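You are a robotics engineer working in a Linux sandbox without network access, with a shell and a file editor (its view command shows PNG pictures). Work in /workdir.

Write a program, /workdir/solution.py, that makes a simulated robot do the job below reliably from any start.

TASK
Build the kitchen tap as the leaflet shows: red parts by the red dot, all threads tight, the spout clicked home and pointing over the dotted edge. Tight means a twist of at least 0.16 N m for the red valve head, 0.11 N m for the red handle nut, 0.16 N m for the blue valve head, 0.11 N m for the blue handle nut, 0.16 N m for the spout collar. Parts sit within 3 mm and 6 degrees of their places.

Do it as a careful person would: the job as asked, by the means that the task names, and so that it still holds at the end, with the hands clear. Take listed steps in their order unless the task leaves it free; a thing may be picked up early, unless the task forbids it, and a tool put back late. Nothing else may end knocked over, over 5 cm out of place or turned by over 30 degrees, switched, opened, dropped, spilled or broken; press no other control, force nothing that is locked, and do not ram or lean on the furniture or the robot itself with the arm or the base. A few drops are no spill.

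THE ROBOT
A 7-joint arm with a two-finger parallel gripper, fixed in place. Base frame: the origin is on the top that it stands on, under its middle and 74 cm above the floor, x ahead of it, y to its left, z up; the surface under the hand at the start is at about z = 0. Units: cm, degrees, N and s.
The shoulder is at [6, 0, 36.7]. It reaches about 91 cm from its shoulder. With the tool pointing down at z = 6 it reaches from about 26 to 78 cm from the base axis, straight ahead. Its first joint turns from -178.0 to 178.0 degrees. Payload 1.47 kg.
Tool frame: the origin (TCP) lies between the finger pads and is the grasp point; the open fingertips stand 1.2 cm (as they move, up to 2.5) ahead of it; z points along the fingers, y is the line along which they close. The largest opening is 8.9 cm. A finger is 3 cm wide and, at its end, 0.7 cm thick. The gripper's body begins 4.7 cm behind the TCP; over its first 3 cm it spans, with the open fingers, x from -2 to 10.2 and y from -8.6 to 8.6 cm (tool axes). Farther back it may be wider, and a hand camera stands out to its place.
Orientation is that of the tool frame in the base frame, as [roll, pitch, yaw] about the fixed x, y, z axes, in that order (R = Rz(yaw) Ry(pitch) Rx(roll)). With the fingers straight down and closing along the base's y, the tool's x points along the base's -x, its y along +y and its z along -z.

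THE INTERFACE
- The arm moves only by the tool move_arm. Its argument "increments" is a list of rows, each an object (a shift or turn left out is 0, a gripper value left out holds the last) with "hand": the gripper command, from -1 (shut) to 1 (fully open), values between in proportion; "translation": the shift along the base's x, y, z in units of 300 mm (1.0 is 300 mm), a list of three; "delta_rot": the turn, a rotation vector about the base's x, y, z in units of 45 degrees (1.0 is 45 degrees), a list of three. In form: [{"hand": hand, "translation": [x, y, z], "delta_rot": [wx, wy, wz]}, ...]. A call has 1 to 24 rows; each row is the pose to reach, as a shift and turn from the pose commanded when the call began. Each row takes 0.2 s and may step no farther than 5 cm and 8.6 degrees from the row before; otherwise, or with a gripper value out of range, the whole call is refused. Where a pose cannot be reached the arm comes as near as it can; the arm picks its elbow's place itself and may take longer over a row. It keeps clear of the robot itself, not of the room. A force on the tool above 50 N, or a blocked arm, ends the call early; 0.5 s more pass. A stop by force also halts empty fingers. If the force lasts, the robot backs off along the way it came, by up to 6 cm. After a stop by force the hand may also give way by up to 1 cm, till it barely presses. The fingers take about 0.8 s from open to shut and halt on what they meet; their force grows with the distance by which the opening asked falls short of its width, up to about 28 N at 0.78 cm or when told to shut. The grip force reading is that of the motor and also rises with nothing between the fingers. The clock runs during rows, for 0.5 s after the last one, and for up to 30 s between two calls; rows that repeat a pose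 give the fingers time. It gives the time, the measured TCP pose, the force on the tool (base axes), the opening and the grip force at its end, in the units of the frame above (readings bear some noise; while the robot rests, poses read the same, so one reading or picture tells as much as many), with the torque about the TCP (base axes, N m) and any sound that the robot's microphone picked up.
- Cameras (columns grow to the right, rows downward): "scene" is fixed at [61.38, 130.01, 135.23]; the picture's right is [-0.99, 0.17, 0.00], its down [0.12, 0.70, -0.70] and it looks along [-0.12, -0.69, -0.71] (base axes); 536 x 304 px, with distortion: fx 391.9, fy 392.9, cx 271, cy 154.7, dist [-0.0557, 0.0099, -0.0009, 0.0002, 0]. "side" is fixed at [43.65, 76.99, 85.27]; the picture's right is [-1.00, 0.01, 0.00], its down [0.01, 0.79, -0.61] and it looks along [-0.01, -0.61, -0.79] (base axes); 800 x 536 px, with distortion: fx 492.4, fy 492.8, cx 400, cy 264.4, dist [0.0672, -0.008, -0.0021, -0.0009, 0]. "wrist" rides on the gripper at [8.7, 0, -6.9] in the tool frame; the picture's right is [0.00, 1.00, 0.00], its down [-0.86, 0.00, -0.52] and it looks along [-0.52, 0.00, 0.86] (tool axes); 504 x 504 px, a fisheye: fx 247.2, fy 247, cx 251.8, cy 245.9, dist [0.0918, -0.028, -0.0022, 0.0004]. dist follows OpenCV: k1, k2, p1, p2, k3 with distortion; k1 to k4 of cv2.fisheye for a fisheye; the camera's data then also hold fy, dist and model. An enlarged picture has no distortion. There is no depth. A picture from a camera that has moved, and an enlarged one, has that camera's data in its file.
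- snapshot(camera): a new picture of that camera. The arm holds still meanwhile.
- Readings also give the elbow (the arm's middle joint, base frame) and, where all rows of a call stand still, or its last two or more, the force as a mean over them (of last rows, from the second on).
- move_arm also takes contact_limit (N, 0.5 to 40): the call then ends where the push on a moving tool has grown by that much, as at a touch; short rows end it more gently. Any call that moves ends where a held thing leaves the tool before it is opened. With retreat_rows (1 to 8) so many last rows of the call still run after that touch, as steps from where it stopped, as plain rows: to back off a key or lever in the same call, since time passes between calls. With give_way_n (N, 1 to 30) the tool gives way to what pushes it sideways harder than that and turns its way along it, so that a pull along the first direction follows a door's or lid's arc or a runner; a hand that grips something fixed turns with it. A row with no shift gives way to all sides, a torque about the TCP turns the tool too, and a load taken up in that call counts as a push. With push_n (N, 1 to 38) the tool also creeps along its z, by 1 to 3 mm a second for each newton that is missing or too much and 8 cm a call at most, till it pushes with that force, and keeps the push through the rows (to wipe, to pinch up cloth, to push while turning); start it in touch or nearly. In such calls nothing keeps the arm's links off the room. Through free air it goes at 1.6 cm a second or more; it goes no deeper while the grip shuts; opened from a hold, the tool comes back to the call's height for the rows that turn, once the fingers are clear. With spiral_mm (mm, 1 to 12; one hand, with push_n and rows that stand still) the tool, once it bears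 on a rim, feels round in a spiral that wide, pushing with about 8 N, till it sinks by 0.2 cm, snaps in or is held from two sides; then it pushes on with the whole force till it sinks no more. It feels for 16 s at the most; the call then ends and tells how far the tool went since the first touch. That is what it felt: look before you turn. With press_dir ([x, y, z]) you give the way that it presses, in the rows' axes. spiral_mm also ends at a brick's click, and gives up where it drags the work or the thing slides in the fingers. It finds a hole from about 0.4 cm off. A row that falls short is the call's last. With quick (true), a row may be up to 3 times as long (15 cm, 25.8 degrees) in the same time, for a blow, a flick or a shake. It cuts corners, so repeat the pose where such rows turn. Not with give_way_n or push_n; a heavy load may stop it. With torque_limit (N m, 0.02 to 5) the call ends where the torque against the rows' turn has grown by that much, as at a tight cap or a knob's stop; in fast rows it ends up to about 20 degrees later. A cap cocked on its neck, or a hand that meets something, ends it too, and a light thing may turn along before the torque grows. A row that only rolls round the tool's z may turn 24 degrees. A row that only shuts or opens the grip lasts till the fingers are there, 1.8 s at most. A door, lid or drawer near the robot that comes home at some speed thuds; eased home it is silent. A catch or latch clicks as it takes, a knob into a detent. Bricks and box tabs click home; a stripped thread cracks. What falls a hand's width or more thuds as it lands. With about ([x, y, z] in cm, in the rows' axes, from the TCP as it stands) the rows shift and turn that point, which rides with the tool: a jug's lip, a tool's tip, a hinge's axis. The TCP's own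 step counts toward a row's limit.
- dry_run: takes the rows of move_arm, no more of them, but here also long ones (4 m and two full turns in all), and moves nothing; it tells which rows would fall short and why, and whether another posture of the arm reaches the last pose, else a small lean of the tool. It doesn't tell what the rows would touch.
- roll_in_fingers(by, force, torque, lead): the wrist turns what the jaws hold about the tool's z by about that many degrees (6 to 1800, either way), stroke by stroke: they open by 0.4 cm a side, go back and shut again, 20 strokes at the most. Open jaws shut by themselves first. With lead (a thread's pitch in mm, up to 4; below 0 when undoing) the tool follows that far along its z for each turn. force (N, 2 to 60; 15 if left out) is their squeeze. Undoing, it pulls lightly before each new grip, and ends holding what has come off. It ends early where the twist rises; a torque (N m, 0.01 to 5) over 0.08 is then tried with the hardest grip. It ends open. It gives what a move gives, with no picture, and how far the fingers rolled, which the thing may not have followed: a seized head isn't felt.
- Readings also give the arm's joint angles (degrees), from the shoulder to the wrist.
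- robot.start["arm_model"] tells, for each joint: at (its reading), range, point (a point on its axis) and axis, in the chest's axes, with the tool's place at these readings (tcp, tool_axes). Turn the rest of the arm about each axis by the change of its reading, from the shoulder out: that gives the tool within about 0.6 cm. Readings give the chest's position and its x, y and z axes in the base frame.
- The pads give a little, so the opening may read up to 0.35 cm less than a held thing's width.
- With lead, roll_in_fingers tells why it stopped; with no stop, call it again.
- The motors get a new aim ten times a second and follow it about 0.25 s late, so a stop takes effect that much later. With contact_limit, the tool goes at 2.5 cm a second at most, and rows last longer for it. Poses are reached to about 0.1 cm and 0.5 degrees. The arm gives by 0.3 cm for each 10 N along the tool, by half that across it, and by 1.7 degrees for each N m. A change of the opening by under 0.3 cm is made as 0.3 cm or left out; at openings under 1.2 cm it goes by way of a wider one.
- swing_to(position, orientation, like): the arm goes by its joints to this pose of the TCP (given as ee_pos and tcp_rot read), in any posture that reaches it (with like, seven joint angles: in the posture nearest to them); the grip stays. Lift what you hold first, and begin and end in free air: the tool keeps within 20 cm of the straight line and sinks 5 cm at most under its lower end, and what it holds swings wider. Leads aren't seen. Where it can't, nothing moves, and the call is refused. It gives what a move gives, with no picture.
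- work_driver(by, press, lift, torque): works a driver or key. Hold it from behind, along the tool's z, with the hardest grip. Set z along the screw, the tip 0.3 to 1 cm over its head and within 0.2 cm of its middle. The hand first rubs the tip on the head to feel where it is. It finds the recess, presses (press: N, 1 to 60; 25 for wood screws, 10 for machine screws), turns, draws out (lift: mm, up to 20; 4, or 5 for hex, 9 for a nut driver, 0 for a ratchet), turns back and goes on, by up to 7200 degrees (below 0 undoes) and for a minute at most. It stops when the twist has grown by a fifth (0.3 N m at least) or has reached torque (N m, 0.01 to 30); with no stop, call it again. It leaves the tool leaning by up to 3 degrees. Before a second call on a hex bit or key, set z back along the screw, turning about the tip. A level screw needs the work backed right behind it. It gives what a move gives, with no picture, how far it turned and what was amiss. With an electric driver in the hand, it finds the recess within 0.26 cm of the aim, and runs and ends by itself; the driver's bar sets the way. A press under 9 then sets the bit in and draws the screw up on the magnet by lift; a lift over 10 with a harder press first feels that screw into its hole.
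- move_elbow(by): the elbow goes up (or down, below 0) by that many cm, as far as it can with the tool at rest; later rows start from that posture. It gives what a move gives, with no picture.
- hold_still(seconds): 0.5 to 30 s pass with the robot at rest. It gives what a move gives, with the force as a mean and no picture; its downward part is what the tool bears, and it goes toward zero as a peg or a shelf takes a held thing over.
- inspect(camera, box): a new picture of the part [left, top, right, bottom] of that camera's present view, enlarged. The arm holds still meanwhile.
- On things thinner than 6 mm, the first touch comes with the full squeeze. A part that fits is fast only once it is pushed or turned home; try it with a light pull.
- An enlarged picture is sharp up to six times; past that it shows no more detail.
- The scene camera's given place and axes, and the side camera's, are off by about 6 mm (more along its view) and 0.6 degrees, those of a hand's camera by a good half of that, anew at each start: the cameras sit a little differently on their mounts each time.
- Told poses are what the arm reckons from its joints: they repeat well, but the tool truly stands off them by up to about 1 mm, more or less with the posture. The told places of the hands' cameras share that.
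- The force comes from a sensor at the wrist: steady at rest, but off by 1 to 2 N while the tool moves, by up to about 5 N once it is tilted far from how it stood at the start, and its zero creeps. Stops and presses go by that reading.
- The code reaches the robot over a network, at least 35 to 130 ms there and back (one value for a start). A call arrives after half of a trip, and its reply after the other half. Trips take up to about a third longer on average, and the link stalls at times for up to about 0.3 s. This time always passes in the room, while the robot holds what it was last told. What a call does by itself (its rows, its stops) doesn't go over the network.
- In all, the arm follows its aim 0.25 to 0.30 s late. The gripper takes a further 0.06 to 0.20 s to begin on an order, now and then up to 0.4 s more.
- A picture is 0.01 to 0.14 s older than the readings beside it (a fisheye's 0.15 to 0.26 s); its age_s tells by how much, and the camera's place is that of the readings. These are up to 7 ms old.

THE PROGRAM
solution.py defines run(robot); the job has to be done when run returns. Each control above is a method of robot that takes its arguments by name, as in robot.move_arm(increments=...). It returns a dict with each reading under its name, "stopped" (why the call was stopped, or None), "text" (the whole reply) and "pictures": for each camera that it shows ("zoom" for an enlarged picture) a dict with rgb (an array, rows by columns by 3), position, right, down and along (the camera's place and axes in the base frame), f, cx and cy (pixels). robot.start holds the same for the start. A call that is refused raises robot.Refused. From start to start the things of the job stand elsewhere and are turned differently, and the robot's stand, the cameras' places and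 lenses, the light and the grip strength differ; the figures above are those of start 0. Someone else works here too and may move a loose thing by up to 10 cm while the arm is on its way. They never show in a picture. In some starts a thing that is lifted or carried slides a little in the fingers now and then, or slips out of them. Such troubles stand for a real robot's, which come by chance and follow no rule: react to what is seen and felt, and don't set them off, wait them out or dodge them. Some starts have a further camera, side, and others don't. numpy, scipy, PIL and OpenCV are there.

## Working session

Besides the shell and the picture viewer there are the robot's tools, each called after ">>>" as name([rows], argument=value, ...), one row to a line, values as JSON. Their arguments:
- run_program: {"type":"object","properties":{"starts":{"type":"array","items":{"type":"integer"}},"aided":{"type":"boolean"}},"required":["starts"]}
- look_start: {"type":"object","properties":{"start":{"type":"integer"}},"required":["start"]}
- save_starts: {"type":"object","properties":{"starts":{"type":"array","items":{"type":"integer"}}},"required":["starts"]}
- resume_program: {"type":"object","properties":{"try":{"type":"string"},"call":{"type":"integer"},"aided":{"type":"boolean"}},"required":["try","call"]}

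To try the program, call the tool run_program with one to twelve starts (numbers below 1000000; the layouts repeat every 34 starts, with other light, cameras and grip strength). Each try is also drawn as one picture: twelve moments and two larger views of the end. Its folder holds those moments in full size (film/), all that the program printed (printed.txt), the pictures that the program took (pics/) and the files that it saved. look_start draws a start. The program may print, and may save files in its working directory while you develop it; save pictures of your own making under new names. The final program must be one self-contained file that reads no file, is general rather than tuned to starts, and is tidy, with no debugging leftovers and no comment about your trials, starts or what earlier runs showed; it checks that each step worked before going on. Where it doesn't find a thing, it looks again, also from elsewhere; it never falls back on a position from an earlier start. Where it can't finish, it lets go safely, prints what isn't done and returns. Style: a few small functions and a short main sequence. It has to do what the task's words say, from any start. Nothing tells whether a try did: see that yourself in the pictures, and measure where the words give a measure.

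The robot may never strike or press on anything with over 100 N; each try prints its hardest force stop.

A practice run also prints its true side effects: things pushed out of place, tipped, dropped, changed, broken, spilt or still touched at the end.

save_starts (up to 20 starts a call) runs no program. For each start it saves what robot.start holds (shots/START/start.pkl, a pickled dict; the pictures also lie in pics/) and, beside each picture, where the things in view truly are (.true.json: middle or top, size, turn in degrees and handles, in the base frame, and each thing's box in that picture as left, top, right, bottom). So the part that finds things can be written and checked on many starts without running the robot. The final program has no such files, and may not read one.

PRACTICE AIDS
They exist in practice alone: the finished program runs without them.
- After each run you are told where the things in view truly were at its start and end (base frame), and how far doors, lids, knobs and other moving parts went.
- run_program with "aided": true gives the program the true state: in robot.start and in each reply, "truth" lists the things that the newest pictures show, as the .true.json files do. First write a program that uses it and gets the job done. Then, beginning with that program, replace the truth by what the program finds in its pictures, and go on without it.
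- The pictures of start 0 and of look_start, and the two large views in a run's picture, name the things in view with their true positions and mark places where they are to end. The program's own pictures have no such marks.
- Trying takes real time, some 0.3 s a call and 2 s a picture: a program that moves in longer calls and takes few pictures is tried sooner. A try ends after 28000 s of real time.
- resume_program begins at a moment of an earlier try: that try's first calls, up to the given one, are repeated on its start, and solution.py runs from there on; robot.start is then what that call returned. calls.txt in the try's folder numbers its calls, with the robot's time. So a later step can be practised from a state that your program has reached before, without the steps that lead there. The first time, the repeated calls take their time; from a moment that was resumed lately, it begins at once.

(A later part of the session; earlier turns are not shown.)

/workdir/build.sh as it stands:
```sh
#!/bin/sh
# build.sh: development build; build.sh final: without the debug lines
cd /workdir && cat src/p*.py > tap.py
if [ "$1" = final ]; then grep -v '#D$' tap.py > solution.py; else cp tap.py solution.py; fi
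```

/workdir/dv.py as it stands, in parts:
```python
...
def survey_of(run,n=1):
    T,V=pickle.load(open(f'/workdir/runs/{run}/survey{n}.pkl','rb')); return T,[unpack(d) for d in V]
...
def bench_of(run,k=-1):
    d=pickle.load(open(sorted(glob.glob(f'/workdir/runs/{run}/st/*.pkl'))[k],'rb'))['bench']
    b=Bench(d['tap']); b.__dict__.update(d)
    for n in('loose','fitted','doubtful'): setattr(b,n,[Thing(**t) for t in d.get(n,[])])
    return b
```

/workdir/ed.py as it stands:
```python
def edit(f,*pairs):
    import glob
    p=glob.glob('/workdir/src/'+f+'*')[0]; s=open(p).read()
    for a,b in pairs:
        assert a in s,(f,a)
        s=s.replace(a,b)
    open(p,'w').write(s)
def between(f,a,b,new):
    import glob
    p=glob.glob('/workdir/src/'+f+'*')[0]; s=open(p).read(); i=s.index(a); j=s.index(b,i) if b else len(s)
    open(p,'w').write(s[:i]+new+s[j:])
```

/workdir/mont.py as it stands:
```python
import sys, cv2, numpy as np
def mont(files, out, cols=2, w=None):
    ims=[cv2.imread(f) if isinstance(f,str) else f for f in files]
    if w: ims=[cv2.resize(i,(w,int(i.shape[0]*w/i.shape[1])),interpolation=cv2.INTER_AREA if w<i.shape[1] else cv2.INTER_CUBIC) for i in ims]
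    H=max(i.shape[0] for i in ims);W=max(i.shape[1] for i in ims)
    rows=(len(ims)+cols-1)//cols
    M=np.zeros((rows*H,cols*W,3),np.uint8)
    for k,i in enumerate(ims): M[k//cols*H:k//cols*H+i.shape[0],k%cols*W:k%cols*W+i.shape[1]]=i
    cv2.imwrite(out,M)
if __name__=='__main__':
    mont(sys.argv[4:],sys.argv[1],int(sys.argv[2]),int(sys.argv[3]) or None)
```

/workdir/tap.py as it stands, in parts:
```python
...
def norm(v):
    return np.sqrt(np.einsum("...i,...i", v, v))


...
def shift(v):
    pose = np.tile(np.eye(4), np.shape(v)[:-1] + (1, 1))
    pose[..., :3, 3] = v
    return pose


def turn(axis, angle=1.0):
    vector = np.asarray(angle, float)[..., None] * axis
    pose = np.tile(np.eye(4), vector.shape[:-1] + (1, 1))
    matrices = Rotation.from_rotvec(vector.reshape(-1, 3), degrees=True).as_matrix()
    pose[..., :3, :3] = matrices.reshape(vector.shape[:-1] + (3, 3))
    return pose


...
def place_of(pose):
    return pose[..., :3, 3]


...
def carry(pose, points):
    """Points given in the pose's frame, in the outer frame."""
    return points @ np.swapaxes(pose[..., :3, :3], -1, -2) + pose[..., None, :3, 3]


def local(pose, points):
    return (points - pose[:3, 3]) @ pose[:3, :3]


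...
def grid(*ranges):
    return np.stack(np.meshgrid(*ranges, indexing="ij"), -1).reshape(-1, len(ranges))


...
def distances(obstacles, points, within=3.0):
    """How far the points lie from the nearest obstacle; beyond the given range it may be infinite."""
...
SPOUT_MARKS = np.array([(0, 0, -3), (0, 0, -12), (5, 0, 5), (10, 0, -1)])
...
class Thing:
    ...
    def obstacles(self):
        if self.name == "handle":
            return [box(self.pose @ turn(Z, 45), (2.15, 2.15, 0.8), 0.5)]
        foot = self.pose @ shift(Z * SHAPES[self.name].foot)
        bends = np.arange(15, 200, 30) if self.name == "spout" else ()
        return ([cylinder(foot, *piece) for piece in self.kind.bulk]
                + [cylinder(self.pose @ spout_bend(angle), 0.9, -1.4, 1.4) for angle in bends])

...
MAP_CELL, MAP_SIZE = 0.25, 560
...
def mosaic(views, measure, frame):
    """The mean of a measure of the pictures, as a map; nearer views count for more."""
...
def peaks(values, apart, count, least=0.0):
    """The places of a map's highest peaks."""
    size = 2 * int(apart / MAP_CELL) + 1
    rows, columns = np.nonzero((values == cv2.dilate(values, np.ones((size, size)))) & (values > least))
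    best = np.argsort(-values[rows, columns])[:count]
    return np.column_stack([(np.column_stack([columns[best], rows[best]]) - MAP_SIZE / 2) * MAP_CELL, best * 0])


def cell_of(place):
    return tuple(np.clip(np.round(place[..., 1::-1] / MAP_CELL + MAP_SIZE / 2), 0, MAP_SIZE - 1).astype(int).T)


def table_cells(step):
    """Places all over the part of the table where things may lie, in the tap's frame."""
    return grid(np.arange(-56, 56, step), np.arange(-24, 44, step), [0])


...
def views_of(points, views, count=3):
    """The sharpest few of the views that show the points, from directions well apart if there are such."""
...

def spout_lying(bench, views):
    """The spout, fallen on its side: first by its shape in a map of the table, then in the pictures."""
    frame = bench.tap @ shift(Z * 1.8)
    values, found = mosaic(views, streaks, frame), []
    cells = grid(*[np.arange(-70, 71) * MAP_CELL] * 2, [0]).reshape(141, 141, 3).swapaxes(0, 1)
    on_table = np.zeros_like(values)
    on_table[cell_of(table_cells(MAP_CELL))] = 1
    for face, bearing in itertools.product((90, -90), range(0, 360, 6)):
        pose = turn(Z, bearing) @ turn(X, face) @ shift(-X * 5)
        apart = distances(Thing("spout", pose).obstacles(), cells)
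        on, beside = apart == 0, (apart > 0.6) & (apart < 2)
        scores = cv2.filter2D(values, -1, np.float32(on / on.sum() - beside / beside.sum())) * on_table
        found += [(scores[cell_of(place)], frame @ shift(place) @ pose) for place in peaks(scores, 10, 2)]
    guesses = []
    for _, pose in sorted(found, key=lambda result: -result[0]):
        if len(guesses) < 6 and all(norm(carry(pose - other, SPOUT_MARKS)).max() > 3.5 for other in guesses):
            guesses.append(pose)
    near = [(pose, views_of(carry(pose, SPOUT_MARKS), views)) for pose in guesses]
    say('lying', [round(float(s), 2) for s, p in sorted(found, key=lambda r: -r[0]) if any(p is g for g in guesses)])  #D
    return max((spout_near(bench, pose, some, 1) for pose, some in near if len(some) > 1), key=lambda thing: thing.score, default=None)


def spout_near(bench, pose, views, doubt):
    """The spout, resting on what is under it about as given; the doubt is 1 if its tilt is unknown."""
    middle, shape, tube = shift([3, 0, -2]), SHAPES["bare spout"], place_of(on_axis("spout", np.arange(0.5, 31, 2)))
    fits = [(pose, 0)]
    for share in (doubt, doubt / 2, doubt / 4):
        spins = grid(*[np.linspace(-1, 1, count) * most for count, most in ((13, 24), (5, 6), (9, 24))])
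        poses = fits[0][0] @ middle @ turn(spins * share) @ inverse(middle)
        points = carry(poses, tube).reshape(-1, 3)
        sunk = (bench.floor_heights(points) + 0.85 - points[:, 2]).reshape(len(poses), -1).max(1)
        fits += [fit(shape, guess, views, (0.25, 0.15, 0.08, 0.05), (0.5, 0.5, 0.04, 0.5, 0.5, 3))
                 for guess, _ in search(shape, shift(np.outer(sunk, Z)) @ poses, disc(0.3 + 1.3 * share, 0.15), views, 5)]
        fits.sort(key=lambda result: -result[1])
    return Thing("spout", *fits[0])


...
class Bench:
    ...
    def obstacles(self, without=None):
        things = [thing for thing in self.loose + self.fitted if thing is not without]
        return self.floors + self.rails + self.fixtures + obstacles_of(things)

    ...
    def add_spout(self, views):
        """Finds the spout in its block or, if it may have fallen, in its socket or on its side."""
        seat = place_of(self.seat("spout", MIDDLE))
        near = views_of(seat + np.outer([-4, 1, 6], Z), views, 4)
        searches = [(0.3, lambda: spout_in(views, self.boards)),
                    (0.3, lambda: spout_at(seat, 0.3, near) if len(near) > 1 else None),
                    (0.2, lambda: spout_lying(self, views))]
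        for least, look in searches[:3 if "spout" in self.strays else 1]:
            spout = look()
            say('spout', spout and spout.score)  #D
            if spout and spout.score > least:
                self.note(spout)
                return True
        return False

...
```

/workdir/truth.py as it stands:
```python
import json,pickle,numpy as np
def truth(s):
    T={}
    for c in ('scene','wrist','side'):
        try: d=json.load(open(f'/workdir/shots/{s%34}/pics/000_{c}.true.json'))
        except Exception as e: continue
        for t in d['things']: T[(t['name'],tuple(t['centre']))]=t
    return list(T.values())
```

View /tmp/m.png

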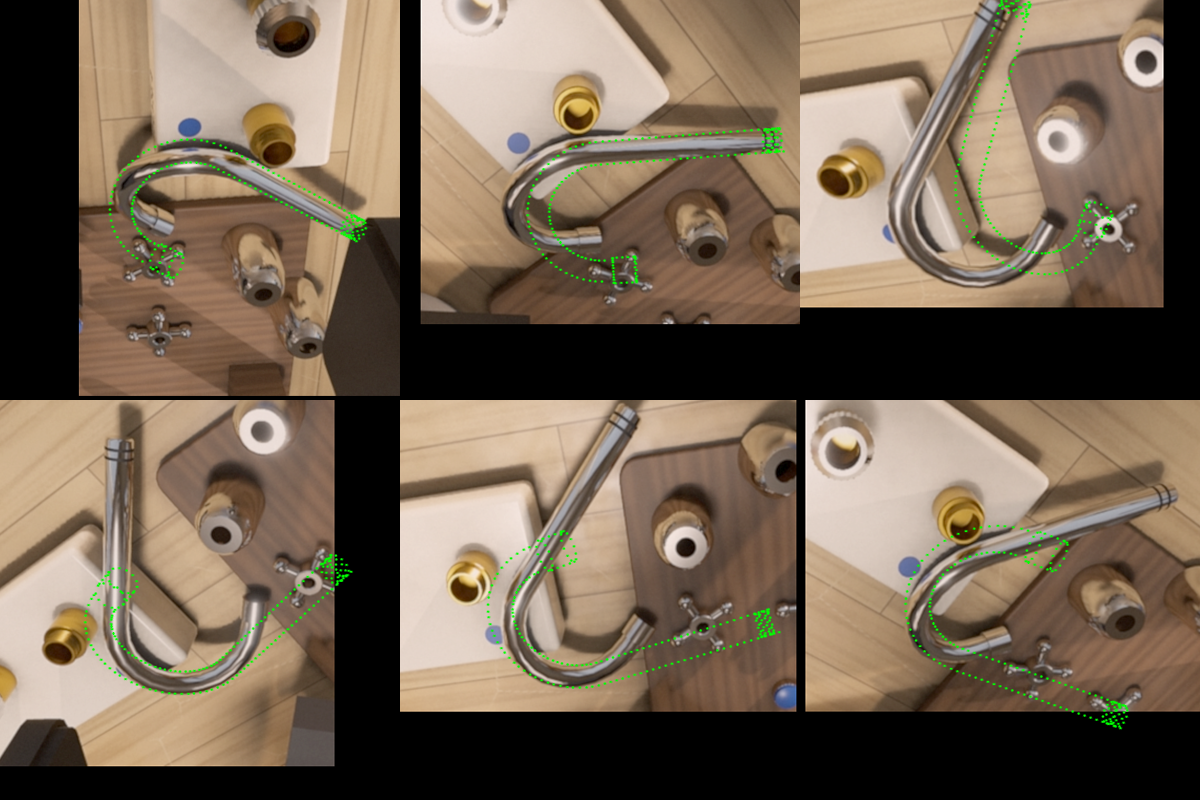

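```bash
cd /workdir && cat > /tmp/e9.py <<'EOF'
from ed import *
between('p4','def spout_lying(','def spout_near(','''def spout_guesses(views, frame):
    """The few likeliest poses of the spout on its side in the frame's x-y plane, by its shape in a map."""
    values, found, guesses = mosaic(views, streaks, frame), [], []
    cells = grid(*[np.arange(-70, 71) * MAP_CELL] * 2, [0]).reshape(141, 141, 3).swapaxes(0, 1)
    on_table = np.zeros_like(values)
    on_table[cell_of(table_cells(MAP_CELL) * 0.85)] = 1
    for face, bearing in itertools.product((90, -90), range(0, 360, 6)):
        pose = turn(Z, bearing) @ turn(X, face) @ shift(-X * 5)
        apart = distances(Thing("spout", pose).obstacles(), cells)
        on, beside = apart == 0, (apart > 0.6) & (apart < 2)
        scores = cv2.filter2D(values, -1, np.float32(on / on.sum() - beside / beside.sum())) * on_table
        found += [(scores[cell_of(place)], frame @ shift(place) @ pose) for place in peaks(scores, 10, 2)]
    for _, pose in sorted(found, key=lambda result: -result[0]):
        if len(guesses) < 5 and all(norm(carry(pose - other, SPOUT_MARKS)).max() > 3.5 for other in guesses):
            guesses.append(pose)
    return guesses


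def spout_lying(bench, views):
    """The spout, fallen on its side or propped up on something."""
    near = [(pose, views_of(carry(pose, SPOUT_MARKS), views))
            for height in (1.5, 3, 5) for pose in spout_guesses(views, bench.tap @ shift(Z * height))]
    found = [spout_near(bench, pose, some, 1) for pose, some in near if len(some) > 1]
    return max(found, key=lambda thing: thing.score, default=None)


''')
EOF
./py /tmp/e9.py && ./build.sh && cat > /tmp/t.py <<'EOF'
from dv import *
for run,ns in (('021_start37',(2,3,4,5)),('021_start42',(2,3,4)),('021_start43',(2,))):
  b=bench_of(run); ims=[]
  for n in ns:
    T,V=survey_of(run,n); t0=time.time(); t=spout_lying(b,V); print(run,n,local(T,place_of(t.pose)),t.pose[2,:3],round(t.score,2),round(time.time()-t0))
EOF
./py /tmp/t.py
```

```text
021_start37 2 [-12.21   1.28   5.8 ] [-0.34  0.93  0.17] 0.35 22
021_start37 3 [-12.25   1.3    5.74] [-0.34  0.92  0.19] 0.46 30
021_start37 4 [-12.22   1.31   5.74] [-0.34  0.92  0.18] 0.43 25
021_start37 5 [-12.2    1.36   5.72] [-0.34  0.92  0.17] 0.38 26
021_start42 2 [ 0.77 23.31  0.78] [ 0.02 -1.   -0.01] 0.41 23
021_start42 3 [-43.84   8.38   3.26] [-0.01 -0.98 -0.22] 0.44 27
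021_start42 4 [-43.81   8.56   3.48] [-0.05 -0.97 -0.24] 0.4 26
021_start43 2 [-12.98  19.75   1.59] [-0.07 -0.99 -0.08] 0.35 27
```

```bash
cd /workdir && sed -i 's/(0.2, lambda: spout_lying/(0.25, lambda: spout_lying/' src/p4* && ./build.sh && echo '{}' > skip.json && echo "7500 12" > limit.txt && df -h /workdir | tail -1
```

```text
/dev/vda        252G  8.6G   73G  11% /
```

>>> run_program(starts=[48,49,51,52,53,56,57,60,62,63,64,67])

```text
start 48: the program did not end by itself; ended at 91 s after 144 calls; force stops 0; side effects: none; picture: runs/022_start48/film.png
truly, at the start (base frame, cm): chrome rosette middle [68.8, 19.0, 0.6], turned -176.0 degrees; fibre gasket middle [48.9, 24.9, 2.2], turned -135.0 degrees; chrome rosette middle [28.5, 16.2, 0.6], turned 156.0 degrees; fibre gasket middle [43.6, 19.6, 2.2], turned -135.0 degrees; chrome rosette middle [27.0, 1.0, 0.6], turned 120.0 degrees; fibre gasket middle [38.3, 14.3, 2.2], turned -135.0 degrees; valve plunger middle [49.7, 16.9, 3.1], turned -51.0 degrees; chrome shroud middle [22.2, -37.0, 2.8], turned 166.0 degrees; cross handle middle [13.3, -22.1, 2.0], turned -135.0 degrees; valve plunger middle [47.0, 15.1, 3.1], turned -59.0 degrees; chrome shroud middle [2.1, -46.7, 2.8], turned -147.0 degrees; cross handle middle [6.9, -28.4, 2.0], turned -135.0 degrees; red valve head middle [59.2, 28.4, 1.3], turned 35.0 degrees; red handle nut middle [-2.9, -37.8, 1.3], turned -174.0 degrees; blue valve head middle [40.5, 7.3, 2.3], turned -77.0 degrees; blue handle nut middle [2.9, -21.6, 2.0], turned -135.0 degrees
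truly, at the end (base frame, cm): chrome rosette middle [68.8, 19.0, 0.6], turned -176.0 degrees; fibre gasket middle [48.9, 24.9, 2.2], turned -135.0 degrees; chrome rosette middle [28.5, 16.2, 0.6], turned 156.0 degrees; fibre gasket middle [43.6, 19.6, 2.2], turned -135.0 degrees; chrome rosette middle [27.0, 1.0, 0.6], turned 120.0 degrees; fibre gasket middle [38.3, 14.3, 2.2], turned -135.0 degrees; valve plunger middle [49.7, 16.9, 3.1], turned -51.0 degrees; chrome shroud middle [22.2, -37.0, 2.8], turned 166.0 degrees; cross handle middle [13.3, -22.1, 2.0], turned -135.0 degrees; valve plunger middle [47.0, 15.1, 3.1], turned -59.0 degrees; chrome shroud middle [2.1, -46.7, 2.8], turned -147.0 degrees; cross handle middle [6.9, -28.4, 2.0], turned -135.0 degrees; red valve head middle [59.2, 28.4, 1.3], turned 35.0 degrees; red handle nut middle [-2.9, -37.8, 1.3], turned -174.0 degrees; blue valve head middle [40.5, 7.3, 2.3], turned -77.0 degrees; blue handle nut middle [2.9, -21.6, 2.0], turned -135.0 degrees

start 49: the program did not end by itself; ended at 96 s after 137 calls; force stops 0; side effects: none; picture: runs/022_start49/film.png
truly, at the start (base frame, cm): chrome rosette middle [25.0, 66.7, 0.6], turned 93.0 degrees; fibre gasket middle [17.0, 57.2, 2.2], turned -90.0 degrees; chrome rosette middle [35.1, 49.0, 1.8], turned 6.0 degrees; fibre gasket middle [17.0, 49.7, 2.2], turned -90.0 degrees; chrome rosette middle [4.6, 63.7, 0.6], turned 16.0 degrees; fibre gasket middle [17.0, 42.2, 2.2], turned -90.0 degrees; valve plunger middle [27.4, 51.2, 3.1], turned -60.0 degrees; chrome shroud middle [41.9, 0.0, 2.8], turned 96.0 degrees; cross handle middle [25.0, -1.2, 2.0], turned -90.0 degrees; valve plunger middle [21.6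, 53.3, 3.1], turned -34.0 degrees; chrome shroud middle [40.2, -15.9, 2.8], turned -159.0 degrees; cross handle middle [25.0, -10.2, 2.0], turned -90.0 degrees; red valve head middle [33.1, 66.4, 1.1], turned 130.0 degrees; red handle nut middle [14.5, -24.0, 0.8], turned -95.0 degrees; blue valve head middle [24.9, 43.8, 2.3], turned -11.0 degrees; blue handle nut middle [17.3, -8.2, 2.0], turned -90.0 degrees
truly, at the end (base frame, cm): chrome rosette middle [25.0, 66.7, 0.6], turned 93.0 degrees; fibre gasket middle [17.0, 57.2, 2.2], turned -90.0 degrees; chrome rosette middle [35.1, 49.0, 1.8], turned 6.0 degrees; fibre gasket middle [17.0, 49.7, 2.2], turned -90.0 degrees; chrome rosette middle [4.6, 63.7, 0.6], turned 16.0 degrees; fibre gasket middle [17.0, 42.2, 2.2], turned -90.0 degrees; valve plunger middle [27.4, 51.2, 3.1], turned -60.0 degrees; chrome shroud middle [41.9, 0.0, 2.8], turned 96.0 degrees; cross handle middle [25.0, -1.2, 2.0], turned -90.0 degrees; valve plunger middle [21.6, 53.3, 3.1], turned -34.0 degrees; chrome shroud middle [40.2, -15.9, 2.8], turned -159.0 degrees; cross handle middle [25.0, -10.2, 2.0], turned -90.0 degrees; red valve head middle [33.1, 66.4, 1.1], turned 130.0 degrees; red handle nut middle [14.5, -24.0, 0.8], turned -95.0 degrees; blue valve head middle [24.9, 43.8, 2.3], turned -11.0 degrees; blue handle nut middle [17.3, -8.2, 2.0], turned -90.0 degrees

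start 51: the program did not end by itself; ended at 88 s after 139 calls; force stops 0; side effects: none; picture: runs/022_start51/film.png
truly, at the start (base frame, cm): chrome rosette middle [34.1, 36.2, 1.8], turned 48.0 degrees; fibre gasket middle [17.0, 52.2, 2.2], turned -90.0 degrees; chrome rosette middle [33.0, 44.7, 1.8], turned -90.0 degrees; fibre gasket middle [17.0, 44.7, 2.2], turned -90.0 degrees; chrome rosette middle [0.2, 50.4, 0.6], turned 172.0 degrees; fibre gasket middle [17.0, 37.2, 2.2], turned -90.0 degrees; valve plunger middle [27.0, 46.5, 3.1], turned -58.0 degrees; chrome shroud middle [32.5, -5.7, 4.0], turned -90.0 degrees; cross handle middle [25.0, -6.2, 2.0], turned -90.0 degrees; valve plunger middle [21.3, 47.7, 3.1], turned 97.0 degrees; chrome shroud middle [34.7, -17.4, 4.0], turned -119.0 degrees; cross handle middle [25.0, -15.2, 2.0], turned -90.0 degrees; red valve head middle [28.3, 58.6, 1.6], turned 170.0 degrees; red handle nut middle [37.1, -7.4, 2.0], turned 93.0 degrees; blue valve head middle [23.7, 34.8, 2.3], turned 15.0 degrees; blue handle nut middle [17.3, -13.2, 2.0], turned -90.0 degrees
truly, at the end (base frame, cm): chrome rosette middle [34.1, 36.2, 1.8], turned 48.0 degrees; fibre gasket middle [17.0, 52.2, 2.2], turned -90.0 degrees; chrome rosette middle [33.0, 44.7, 1.8], turned -90.0 degrees; fibre gasket middle [17.0, 44.7, 2.2], turned -90.0 degrees; chrome rosette middle [0.2, 50.4, 0.6], turned 172.0 degrees; fibre gasket middle [17.0, 37.2, 2.2], turned -90.0 degrees; valve plunger middle [27.0, 46.5, 3.1], turned -58.0 degrees; chrome shroud middle [32.5, -5.7, 4.0], turned -90.0 degrees; cross handle middle [25.0, -6.2, 2.0], turned -90.0 degrees; valve plunger middle [21.3, 47.7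, 3.1], turned 97.0 degrees; chrome shroud middle [34.7, -17.4, 4.0], turned -119.0 degrees; cross handle middle [25.0, -15.2, 2.0], turned -90.0 degrees; red valve head middle [28.3, 58.6, 1.6], turned 170.0 degrees; red handle nut middle [37.1, -7.4, 2.0], turned 93.0 degrees; blue valve head middle [23.7, 34.8, 2.3], turned 15.0 degrees; blue handle nut middle [17.3, -13.2, 2.0], turned -90.0 degrees

start 52: the program ran to its end; ended at 2050 s after 1474 calls; force stops 0; side effects: none; picture: runs/022_start52/film.png
truly, at the start (base frame, cm): chrome rosette middle [33.7, 69.1, 1.8], turned 85.0 degrees; fibre gasket middle [17.0, 67.2, 2.2], turned -90.0 degrees; chrome rosette middle [12.3, 41.5, 0.6], turned -21.0 degrees; fibre gasket middle [17.0, 59.7, 2.2], turned -90.0 degrees; chrome rosette middle [33.0, 51.2, 1.8], turned -90.0 degrees; fibre gasket middle [17.0, 52.2, 2.2], turned -90.0 degrees; valve plunger middle [21.0, 55.9, 3.1], turned -172.0 degrees; chrome shroud middle [35.9, 10.1, 4.0], turned 173.0 degrees; cross handle middle [25.0, 8.8, 2.0], turned -90.0 degrees; valve plunger middle [26.9, 58.5, 3.1], turned 141.0 degrees; chrome shroud middle [40.7, -6.1, 2.8], turned -77.0 degrees; cross handle middle [25.0, -0.2, 2.0], turned -90.0 degrees; red valve head middle [15.6, 79.0, 1.3], turned 134.0 degrees; red handle nut middle [39.9, 18.7, 0.8], turned -111.0 degrees; blue valve head middle [27.0, 51.5, 2.3], turned -76.0 degrees; blue handle nut middle [17.3, 1.8, 2.0], turned -90.0 degrees
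truly, at the end (base frame, cm): chrome rosette middle [32.2, 30.1, 5.3], turned 55.0 degrees; fibre gasket middle [32.2, 21.1, 7.3], turned -120.0 degrees; chrome rosette middle [32.3, 39.0, 5.3], turned -36.0 degrees; fibre gasket middle [32.2, 39.0, 7.3], turned -105.0 degrees; chrome rosette middle [32.2, 21.0, 5.3], turned -75.0 degrees; fibre gasket middle [32.2, 30.1, 7.2], turned -120.0 degrees; valve plunger middle [32.2, 39.0, 7.8], turned 173.0 degrees; chrome shroud middle [32.2, 39.0, 8.6], turned -142.0 degrees; cross handle middle [32.2, 21.0, 12.3], turned -90.0 degrees; valve plunger middle [32.2, 21.0, 7.8], turned 111.0 degrees; chrome shroud middle [32.2, 21.0, 8.6], turned 0.0 degrees; cross handle middle [32.2, 39.0, 12.3], turned -89.0 degrees; red valve head middle [32.2, 39.0, 10.7], turned 32.0 degrees; red handle nut middle [32.2, 39.0, 13.9], turned -84.0 degrees; blue valve head middle [32.2, 21.0, 10.7], turned -52.0 degrees; blue handle nut middle [32.2, 21.0, 13.9], turned -104.0 degrees
The shroud is not home yet
BUILT

start 53: the program ran to its end; ended at 2126 s after 1457 calls; force stops 0; side effects: none; picture: runs/022_start53/film.png
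truly, at the start (base frame, cm): chrome rosette middle [26.1, 71.7, 1.8], turned -73.0 degrees; fibre gasket middle [17.0, 67.2, 2.2], turned -90.0 degrees; chrome rosette middle [35.5, 68.6, 1.8], turned 177.0 degrees; fibre gasket middle [17.0, 59.7, 2.2], turned -90.0 degrees; chrome rosette middle [11.0, 41.3, 0.6], turned 35.0 degrees; fibre gasket middle [17.0, 52.2, 2.2], turned -90.0 degrees; valve plunger middle [25.0, 62.9, 3.1], turned -90.0 degrees; chrome shroud middle [32.8, 8.3, 4.0], turned -90.0 degrees; cross handle middle [25.3, 7.8, 2.0], turned -90.0 degrees; valve plunger middle [25.0, 56.5, 3.1], turned -90.0 degrees; chrome shroud middle [42.0, 8.4, 2.8], turned -88.0 degrees; cross handle middle [25.4, -1.2, 2.0], turned -90.0 degrees; red valve head middle [15.9, 78.2, 1.3], turned 128.0 degrees; red handle nut middle [37.5, 1.5, 2.0], turned 167.0 degrees; blue valve head middle [29.7, 53.7, 2.3], turned 179.0 degrees; blue handle nut middle [17.7, 0.8, 2.0], turned -90.0 degrees
truly, at the end (base frame, cm): chrome rosette middle [32.2, 21.0, 5.3], turned -103.0 degrees; fibre gasket middle [32.1, 21.0, 7.3], turned -120.0 degrees; chrome rosette middle [32.1, 30.0, 5.3], turned 162.0 degrees; fibre gasket middle [32.2, 30.0, 7.3], turned -120.0 degrees; chrome rosette middle [32.2, 39.1, 5.3], turned 5.0 degrees; fibre gasket middle [32.2, 39.0, 7.3], turned -105.0 degrees; valve plunger middle [32.2, 21.0, 7.8], turned -120.0 degrees; chrome shroud middle [32.1, 39.0, 8.6], turned -45.0 degrees; cross handle middle [32.2, 21.0, 12.3], turned -90.0 degrees; valve plunger middle [32.2, 39.0, 7.8], turned -104.0 degrees; chrome shroud middle [32.2, 21.0, 8.6], turned -58.0 degrees; cross handle middle [32.2, 39.0, 12.3], turned -90.0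 degrees; red valve head middle [32.2, 39.0, 10.7], turned 19.0 degrees; red handle nut middle [32.2, 39.0, 13.9], turned -150.0 degrees; blue valve head middle [32.1, 21.0, 10.7], turned -63.0 degrees; blue handle nut middle [32.1, 21.0, 13.9], turned -61.0 degrees
Looking for the blue head again
BUILT

start 56: the program ran to its end; ended at 865 s after 728 calls; force stops 0; side effects: none; picture: runs/022_start56/film.png
truly, at the start (base frame, cm): chrome rosette middle [32.6, 72.2, 1.8], turned 8.0 degrees; fibre gasket middle [17.0, 67.2, 2.2], turned -90.0 degrees; chrome rosette middle [35.2, 59.7, 1.8], turned 13.0 degrees; fibre gasket middle [17.0, 59.7, 2.2], turned -90.0 degrees; chrome rosette middle [33.0, 51.2, 1.8], turned -90.0 degrees; fibre gasket middle [17.0, 52.2, 2.2], turned -90.0 degrees; valve plunger middle [21.0, 64.2, 3.1], turned -131.0 degrees; chrome shroud middle [21.0, 26.6, 2.8], turned -93.0 degrees; cross handle middle [25.0, 8.8, 2.0], turned -90.0 degrees; valve plunger middle [24.4, 57.9, 3.1], turned -78.0 degrees; chrome shroud middle [36.6, -3.3, 4.0], turned -91.0 degrees; cross handle middle [25.0, -0.2, 2.0], turned -90.0 degrees; red valve head middle [18.7, 37.6, 1.3], turned -67.0 degrees; red handle nut middle [37.1, 5.6, 2.0], turned 86.0 degrees; blue valve head middle [25.4, 48.5, 2.3], turned -129.0 degrees; blue handle nut middle [17.3, 1.8, 2.0], turned -90.0 degrees
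truly, at the end (base frame, cm): chrome rosette middle [32.2, 39.1, 5.3], turned -7.0 degrees; fibre gasket middle [32.2, 30.0, 7.2], turned -120.0 degrees; chrome rosette middle [32.2, 21.0, 5.3], turned -2.0 degrees; fibre gasket middle [32.3, 21.0, 7.3], turned -120.0 degrees; chrome rosette middle [32.3, 30.0, 5.3], turned -105.0 degrees; fibre gasket middle [32.2, 39.0, 7.3], turned -105.0 degrees; valve plunger middle [32.2, 21.0, 7.8], turned -161.0 degrees; chrome shroud middle [21.0, 26.6, 2.8], turned -93.0 degrees; cross handle middle [25.0, 8.8, 2.0], turned -90.0 degrees; valve plunger middle [32.2, 39.0, 7.8], turned -92.0 degrees; chrome shroud middle [36.6, -3.3, 4.0], turned -91.0 degrees; cross handle middle [25.0, -0.2, 2.0], turned -90.0 degrees; red valve head middle [18.7, 37.6, 1.3], turned -67.0 degrees; red handle nut middle [37.1, 5.6, 2.0], turned 86.0 degrees; blue valve head middle [22.6, 42.9, 1.3], turned 171.0 degrees; blue handle nut middle [17.3, 1.8, 2.0], turned -90.0 degrees
Trying again: the arm did not get above the table
Cannot finish: there is no room to set the blue head down. Not done: blue head by the blue dot, red head by the red dot, shroud by the blue dot, shroud by the red dot, handle by the blue dot, handle by the red dot, blue nut by the blue dot, red nut by the red dot, spout in the middle.

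start 57: the program ran to its end; ended at 2382 s after 1797 calls; force stops 0; side effects: none; picture: runs/022_start57/film.png
truly, at the start (base frame, cm): chrome rosette middle [75.3, -31.7, 1.2], turned 110.0 degrees; fibre gasket middle [66.3, -15.3, 2.2], turned -177.0 degrees; chrome rosette middle [73.3, -20.9, 1.4], turned -164.0 degrees; fibre gasket middle [58.8, -15.7, 2.2], turned -177.0 degrees; chrome rosette middle [34.3, -17.3, 0.6], turned -88.0 degrees; fibre gasket middle [51.3, -16.2, 2.2], turned -177.0 degrees; valve plunger middle [64.1, -28.1, 3.1], turned -160.0 degrees; chrome shroud middle [8.8, -36.9, 4.0], turned 133.0 degrees; cross handle middle [8.8, -25.0, 2.0], turned 180.0 degrees; valve plunger middle [56.8, -25.0, 3.1], turned -44.0 degrees; chrome shroud middle [-16.7, -20.6, 2.8], turned -127.0 degrees; cross handle middle [-0.2, -25.0, 2.0], turned 180.0 degrees; red valve head middle [42.7, -10.7, 1.3], turned -141.0 degrees; red handle nut middle [41.0, -19.5, 0.8], turned -37.0 degrees; blue valve head middle [50.1, -24.2, 4.5], turned -177.0 degrees; blue handle nut middle [1.8, -17.3, 2.0], turned 180.0 degrees
truly, at the end (base frame, cm): chrome rosette middle [21.0, -32.3, 5.3], turned 46.0 degrees; fibre gasket middle [21.0, -32.2, 7.3], turned 137.0 degrees; chrome rosette middle [30.0, -32.3, 5.3], turned 135.0 degrees; fibre gasket middle [30.0, -32.2, 7.2], turned 138.0 degrees; chrome rosette middle [39.0, -32.2, 5.3], turned 2.0 degrees; fibre gasket middle [39.0, -32.2, 7.3], turned 151.0 degrees; valve plunger middle [39.0, -32.3, 7.8], turned -172.0 degrees; chrome shroud middle [21.0, -32.2, 8.6], turned 165.0 degrees; cross handle middle [21.0, -32.2, 12.3], turned -180.0 degrees; valve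 plunger middle [21.0, -32.2, 7.8], turned -74.0 degrees; chrome shroud middle [39.0, -32.2, 8.6], turned -37.0 degrees; cross handle middle [39.0, -32.2, 12.3], turned 180.0 degrees; red valve head middle [39.0, -32.2, 10.7], turned -73.0 degrees; red handle nut middle [39.0, -32.2, 13.9], turned -65.0 degrees; blue valve head middle [21.0, -32.2, 10.7], turned -66.0 degrees; blue handle nut middle [21.0, -32.2, 13.9], turned -163.0 degrees
Trying again: the arm did not get there
The rosette has slipped out
Trying again: the arm did not get there
The plunger has slipped out
Trying again: the arm did not get there
The blue head has slipped out
Trying again: the blue nut is no longer where it was
Trying again: the arm did not get there
Looking for the blue nut again
Trying again: the blue nut cannot be seen from close by
BUILT

start 60: the program ran to its end; ended at 2077 s after 1498 calls; force stops 0; side effects: none; picture: runs/022_start60/film.png
truly, at the start (base frame, cm): chrome rosette middle [35.6, 70.6, 1.8], turned -85.0 degrees; fibre gasket middle [17.0, 67.2, 2.2], turned -90.0 degrees; chrome rosette middle [31.9, 61.3, 1.8], turned 167.0 degrees; fibre gasket middle [17.0, 59.7, 2.2], turned -90.0 degrees; chrome rosette middle [2.6, 46.3, 0.6], turned -173.0 degrees; fibre gasket middle [17.0, 52.2, 2.2], turned -90.0 degrees; valve plunger middle [21.3, 58.6, 3.1], turned -162.0 degrees; chrome shroud middle [39.7, -7.5, 3.3], turned 170.0 degrees; cross handle middle [25.0, 8.8, 2.0], turned -90.0 degrees; valve plunger middle [25.0, 56.5, 3.1], turned -90.0 degrees; chrome shroud middle [42.5, 8.2, 2.8], turned 113.0 degrees; cross handle middle [25.0, -0.2, 2.0], turned -90.0 degrees; red valve head middle [8.9, 75.2, 1.3], turned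 118.0 degrees; red handle nut middle [19.3, 20.1, 0.8], turned 105.0 degrees; blue valve head middle [25.0, 50.5, 4.5], turned -90.0 degrees; blue handle nut middle [17.3, 1.8, 2.0], turned -90.0 degrees
truly, at the end (base frame, cm): chrome rosette middle [32.3, 39.0, 5.3], turned -85.0 degrees; fibre gasket middle [32.3, 30.0, 7.2], turned -120.0 degrees; chrome rosette middle [32.3, 21.0, 5.3], turned 152.0 degrees; fibre gasket middle [32.2, 21.0, 7.3], turned -120.0 degrees; chrome rosette middle [32.3, 30.0, 5.3], turned 143.0 degrees; fibre gasket middle [32.3, 39.0, 7.3], turned -105.0 degrees; valve plunger middle [32.3, 39.0, 7.8], turned -177.0 degrees; chrome shroud middle [32.2, 39.0, 8.6], turned -100.0 degrees; cross handle middle [32.2, 21.0, 12.3], turned -90.0 degrees; valve plunger middle [32.3, 21.0, 7.8], turned -120.0 degrees; chrome shroud middle [32.2, 21.0, 8.6], turned 143.0 degrees; cross handle middle [32.3, 39.0, 12.3], turned -90.0 degrees; red valve head middle [32.2, 39.0, 10.7], turned 35.0 degrees; red handle nut middle [32.2, 39.0, 13.9], turned 102.0 degrees; blue valve head middle [32.2, 21.0, 10.7], turned 65.0 degrees; blue handle nut middle [32.2, 21.0, 13.9], turned -148.0 degrees
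Trying again: the gasket has slid in the fingers
Trying again: the shroud is no longer where it was
Looking for the shroud again
BUILT

start 62: the program ran to its end; ended at 2097 s after 1434 calls; force stops 0; side effects: none; picture: runs/022_start62/film.png
truly, at the start (base frame, cm): chrome rosette middle [56.1, 45.0, 0.6], turned -7.0 degrees; fibre gasket middle [56.0, 32.0, 2.2], turned -135.0 degrees; chrome rosette middle [34.1, 22.1, 0.6], turned 51.0 degrees; fibre gasket middle [50.7, 26.7, 2.2], turned -135.0 degrees; chrome rosette middle [35.4, 9.9, 0.6], turned -171.0 degrees; fibre gasket middle [45.4, 21.4, 2.2], turned -135.0 degrees; valve plunger middle [60.9, 21.8, 3.1], turned -34.0 degrees; chrome shroud middle [29.6, -27.1, 3.3], turned 135.0 degrees; cross handle middle [19.9, -15.8, 2.0], turned -133.0 degrees; valve plunger middle [59.4, 17.8, 3.1], turned -51.0 degrees; chrome shroud middle [40.5, -20.1, 2.8], turned 46.0 degrees; cross handle middle [13.8, -22.3, 2.0], turned -133.0 degrees; red valve head middle [73.4, 30.0, 1.3], turned -39.0 degrees; red handle nut middle [4.9, -36.0, 0.8], turned 37.0 degrees; blue valve head middle [49.8, 14.5, 4.5], turned -135.0 degrees; blue handle nut middle [9.5, -15.6, 2.0], turned -133.0 degrees
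truly, at the end (base frame, cm): chrome rosette middle [46.9, 1.3, 5.3], turned -57.0 degrees; fibre gasket middle [46.8, 1.2, 7.3], turned -165.0 degrees; chrome rosette middle [34.2, -11.4, 5.3], turned -9.0 degrees; fibre gasket middle [34.1, -11.5, 7.3], turned 180.0 degrees; chrome rosette middle [40.5, -5.1, 5.3], turned 158.0 degrees; fibre gasket middle [40.4, -5.1, 7.3], turned -180.0 degrees; valve plunger middle [34.1, -11.5, 7.8], turned -64.0 degrees; chrome shroud middle [46.8, 1.2, 8.6], turned -179.0 degrees; cross handle middle [34.1, -11.5, 12.3], turned -45.0 degrees; valve plunger middle [46.8, 1.3, 7.8], turned -64.0 degrees; chrome shroud middle [34.1, -11.5, 8.6], turned 61.0 degrees; cross handle middle [46.8, 1.3, 12.3], turned -135.0 degrees; red valve head middle [46.8, 1.3, 10.7], turned -26.0 degrees; red handle nut middle [46.8, 1.3, 13.9], turned 93.0 degrees; blue valve head middle [34.1, -11.4, 10.7], turned 20.0 degrees; blue handle nut middle [34.1, -11.4, 13.9], turned -105.0 degrees
Trying again: the fingers did not close on the rosette
Looking for the rosette again
BUILT

start 63: the program ran to its end; ended at 2377 s after 1622 calls; force stops 0; side effects: none; picture: runs/022_start63/film.png
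truly, at the start (base frame, cm): chrome rosette middle [68.3, 29.4, 0.6], turned 59.0 degrees; fibre gasket middle [52.5, 28.4, 2.2], turned -135.0 degrees; chrome rosette middle [30.6, 25.6, 0.6], turned -3.0 degrees; fibre gasket middle [47.2, 23.1, 2.2], turned -135.0 degrees; chrome rosette middle [51.6, 3.3, 1.8], turned 49.0 degrees; fibre gasket middle [41.9, 17.8, 2.2], turned -135.0 degrees; valve plunger middle [54.9, 12.5, 3.1], turned 20.0 degrees; chrome shroud middle [27.9, -32.0, 2.8], turned 109.0 degrees; cross handle middle [16.8, -18.5, 2.0], turned -135.0 degrees; valve plunger middle [50.6, 15.2, 3.1], turned -135.0 degrees; chrome shroud middle [-2.9, -36.2, 2.0], turned -40.0 degrees; cross handle middle [10.5, -24.9, 2.0], turned -135.0 degrees; red valve head middle [39.6, 8.3, 1.3], turned 4.0 degrees; red handle nut middle [29.3, 13.0, 0.8], turned -48.0 degrees; blue valve head middle [46.2, 12.3, 2.3], turned -113.0 degrees; spout collar middle [4.8, -38.1, 1.8], turned 28.0 degrees
truly, at the end (base frame, cm): chrome rosette middle [43.3, -2.3, 5.3], turned 29.0 degrees; fibre gasket middle [30.5, -15.1, 7.3], turned 105.0 degrees; chrome rosette middle [37.0, -8.6, 5.3], turned -59.0 degrees; fibre gasket middle [43.3, -2.2, 7.3], turned -165.0 degrees; chrome rosette middle [30.6, -15.0, 5.3], turned -43.0 degrees; fibre gasket middle [36.9, -8.6, 7.2], turned 179.0 degrees; valve plunger middle [43.3, -2.2, 7.8], turned 6.0 degrees; chrome shroud middle [30.5, -15.0, 8.6], turned 137.0 degrees; cross handle middle [30.5, -15.0, 12.3], turned -45.0 degrees; valve plunger middle [30.6, -15.1, 7.8], turned 180.0 degrees; chrome shroud middle [43.3, -2.2, 8.6], turned 150.0 degrees; cross handle middle [43.3, -2.2, 12.3], turned -136.0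 degrees; red valve head middle [43.2, -2.2, 10.7], turned -24.0 degrees; red handle nut middle [43.2, -2.2, 13.9], turned -94.0 degrees; blue valve head middle [30.5, -15.0, 10.7], turned -116.0 degrees; blue handle nut middle [30.5, -15.0, 13.9], turned -100.0 degrees
Looking for the shroud again
Looking for the shroud again
BUILT

start 64: the program ran to its end; ended at 2153 s after 1570 calls; force stops 0; side effects: none; picture: runs/022_start64/film.png
truly, at the start (base frame, cm): chrome rosette middle [0.3, 48.9, 0.6], turned 68.0 degrees; fibre gasket middle [17.0, 67.2, 2.2], turned -90.0 degrees; chrome rosette middle [18.3, 39.6, 0.6], turned 142.0 degrees; fibre gasket middle [17.0, 59.7, 2.2], turned -90.0 degrees; chrome rosette middle [31.1, 72.1, 1.8], turned 61.0 degrees; fibre gasket middle [17.0, 52.2, 2.2], turned -90.0 degrees; valve plunger middle [21.5, 62.1, 3.1], turned -152.0 degrees; chrome shroud middle [42.0, 18.9, 2.8], turned 166.0 degrees; cross handle middle [25.0, 8.8, 2.0], turned -90.0 degrees; valve plunger middle [29.1, 55.1, 3.1], turned 158.0 degrees; chrome shroud middle [28.6, -16.0, 2.8], turned 68.0 degrees; cross handle middle [25.0, -0.2, 2.0], turned -90.0 degrees; red valve head middle [16.2, 76.4, 1.3], turned -178.0 degrees; red handle nut middle [33.4, -1.2, 2.0], turned 97.0 degrees; blue valve head middle [25.0, 50.5, 4.5], turned -90.0 degrees; blue handle nut middle [17.3, 1.8, 2.0], turned -90.0 degrees
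truly, at the end (base frame, cm): chrome rosette middle [32.3, 39.0, 5.3], turned 25.0 degrees; fibre gasket middle [32.3, 30.0, 7.2], turned -121.0 degrees; chrome rosette middle [32.3, 30.0, 5.3], turned 127.0 degrees; fibre gasket middle [32.2, 21.1, 7.3], turned -120.0 degrees; chrome rosette middle [32.2, 21.0, 5.3], turned 31.0 degrees; fibre gasket middle [32.2, 39.0, 7.3], turned -106.0 degrees; valve plunger middle [32.2, 21.0, 7.8], turned 177.0 degrees; chrome shroud middle [32.2, 20.9, 8.6], turned -180.0 degrees; cross handle middle [32.2, 21.0, 12.3], turned -90.0 degrees; valve plunger middle [32.3, 39.0, 7.8], turned 157.0 degrees; chrome shroud middle [32.3, 39.0, 8.6], turned 172.0 degrees; cross handle middle [32.3, 39.0, 12.3], turned -90.0 degrees; red valve head middle [32.2, 39.0, 10.7], turned -39.0 degrees; red handle nut middle [32.2, 39.0, 13.9], turned 114.0 degrees; blue valve head middle [32.2, 21.0, 10.7], turned 64.0 degrees; blue handle nut middle [32.2, 21.0, 13.9], turned -90.0 degrees
Trying again: the fingers did not close on the rosette
Looking for the rosette again
Trying again: the arm did not get above the table
Trying again: the arm did not get above the table
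Trying again: the arm did not get above the table
Trying again: the arm did not get above the table
Trying again: the rosette cannot be seen from close by
BUILT

start 67: the program ran to its end; ended at 697 s after 668 calls; force stops 0; side effects: none; picture: runs/022_start67/film.png
truly, at the start (base frame, cm): chrome rosette middle [8.6, 62.2, 0.6], turned -1.0 degrees; fibre gasket middle [17.0, 52.2, 2.2], turned -90.0 degrees; chrome rosette middle [16.5, 18.7, 0.6], turned 42.0 degrees; fibre gasket middle [17.0, 44.7, 2.2], turned -90.0 degrees; chrome rosette middle [33.3, 53.6, 1.8], turned 60.0 degrees; fibre gasket middle [17.0, 37.2, 2.2], turned -90.0 degrees; valve plunger middle [29.0, 45.9, 3.1], turned 155.0 degrees; chrome shroud middle [34.5, -18.5, 4.0], turned 179.0 degrees; cross handle middle [25.0, -6.2, 2.0], turned -90.0 degrees; valve plunger middle [27.9, 40.3, 3.1], turned 169.0 degrees; chrome shroud middle [40.0, -25.6, 3.3], turned 96.0 degrees; cross handle middle [25.0, -15.2, 2.0], turned -90.0 degrees; red valve head middle [5.9, 32.1, 1.3], turned 180.0 degrees; red handle nut middle [38.7, -9.6, 1.3], turned 151.0 degrees; blue valve head middle [25.0, 35.5, 4.5], turned -90.0 degrees; blue handle nut middle [17.3, -13.2, 2.0], turned -90.0 degrees
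truly, at the end (base frame, cm): chrome rosette middle [32.2, 15.0, 5.3], turned -61.0 degrees; fibre gasket middle [32.2, 15.0, 7.3], turned -135.0 degrees; chrome rosette middle [32.2, 24.1, 5.3], turned 72.0 degrees; fibre gasket middle [32.2, 6.0, 7.3], turned -153.0 degrees; chrome rosette middle [32.2, 6.0, 5.3], turned 15.0 degrees; fibre gasket middle [32.3, 24.0, 7.3], turned -120.0 degrees; valve plunger middle [32.2, 6.1, 7.8], turned 111.0 degrees; chrome shroud middle [34.5, -18.5, 4.0], turned 179.0 degrees; cross handle middle [25.0, -6.2, 2.0], turned -90.0 degrees; valve plunger middle [32.3, 24.0, 7.8], turned 153.0 degrees; chrome shroud middle [40.0, -25.6, 3.3], turned 96.0 degrees; cross handle middle [25.0, -15.2, 2.0], turned -90.0 degrees; red valve head middle [5.9, 32.1, 1.3], turned 180.0 degrees; red handle nut middle [38.7, -9.6, 1.3], turned 151.0 degrees; blue valve head middle [25.0, 35.5, 4.5], turned -90.0 degrees; blue handle nut middle [17.3, -13.2, 2.0], turned -90.0 degrees
Trying again: the arm did not get there
Cannot finish: there is no room to set the collar down. Not done: collar in the middle, blue head by the blue dot, red head by the red dot, shroud by the blue dot, shroud by the red dot, handle by the blue dot, handle by the red dot, blue nut by the blue dot, red nut by the red dot, spout in the middle.
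```

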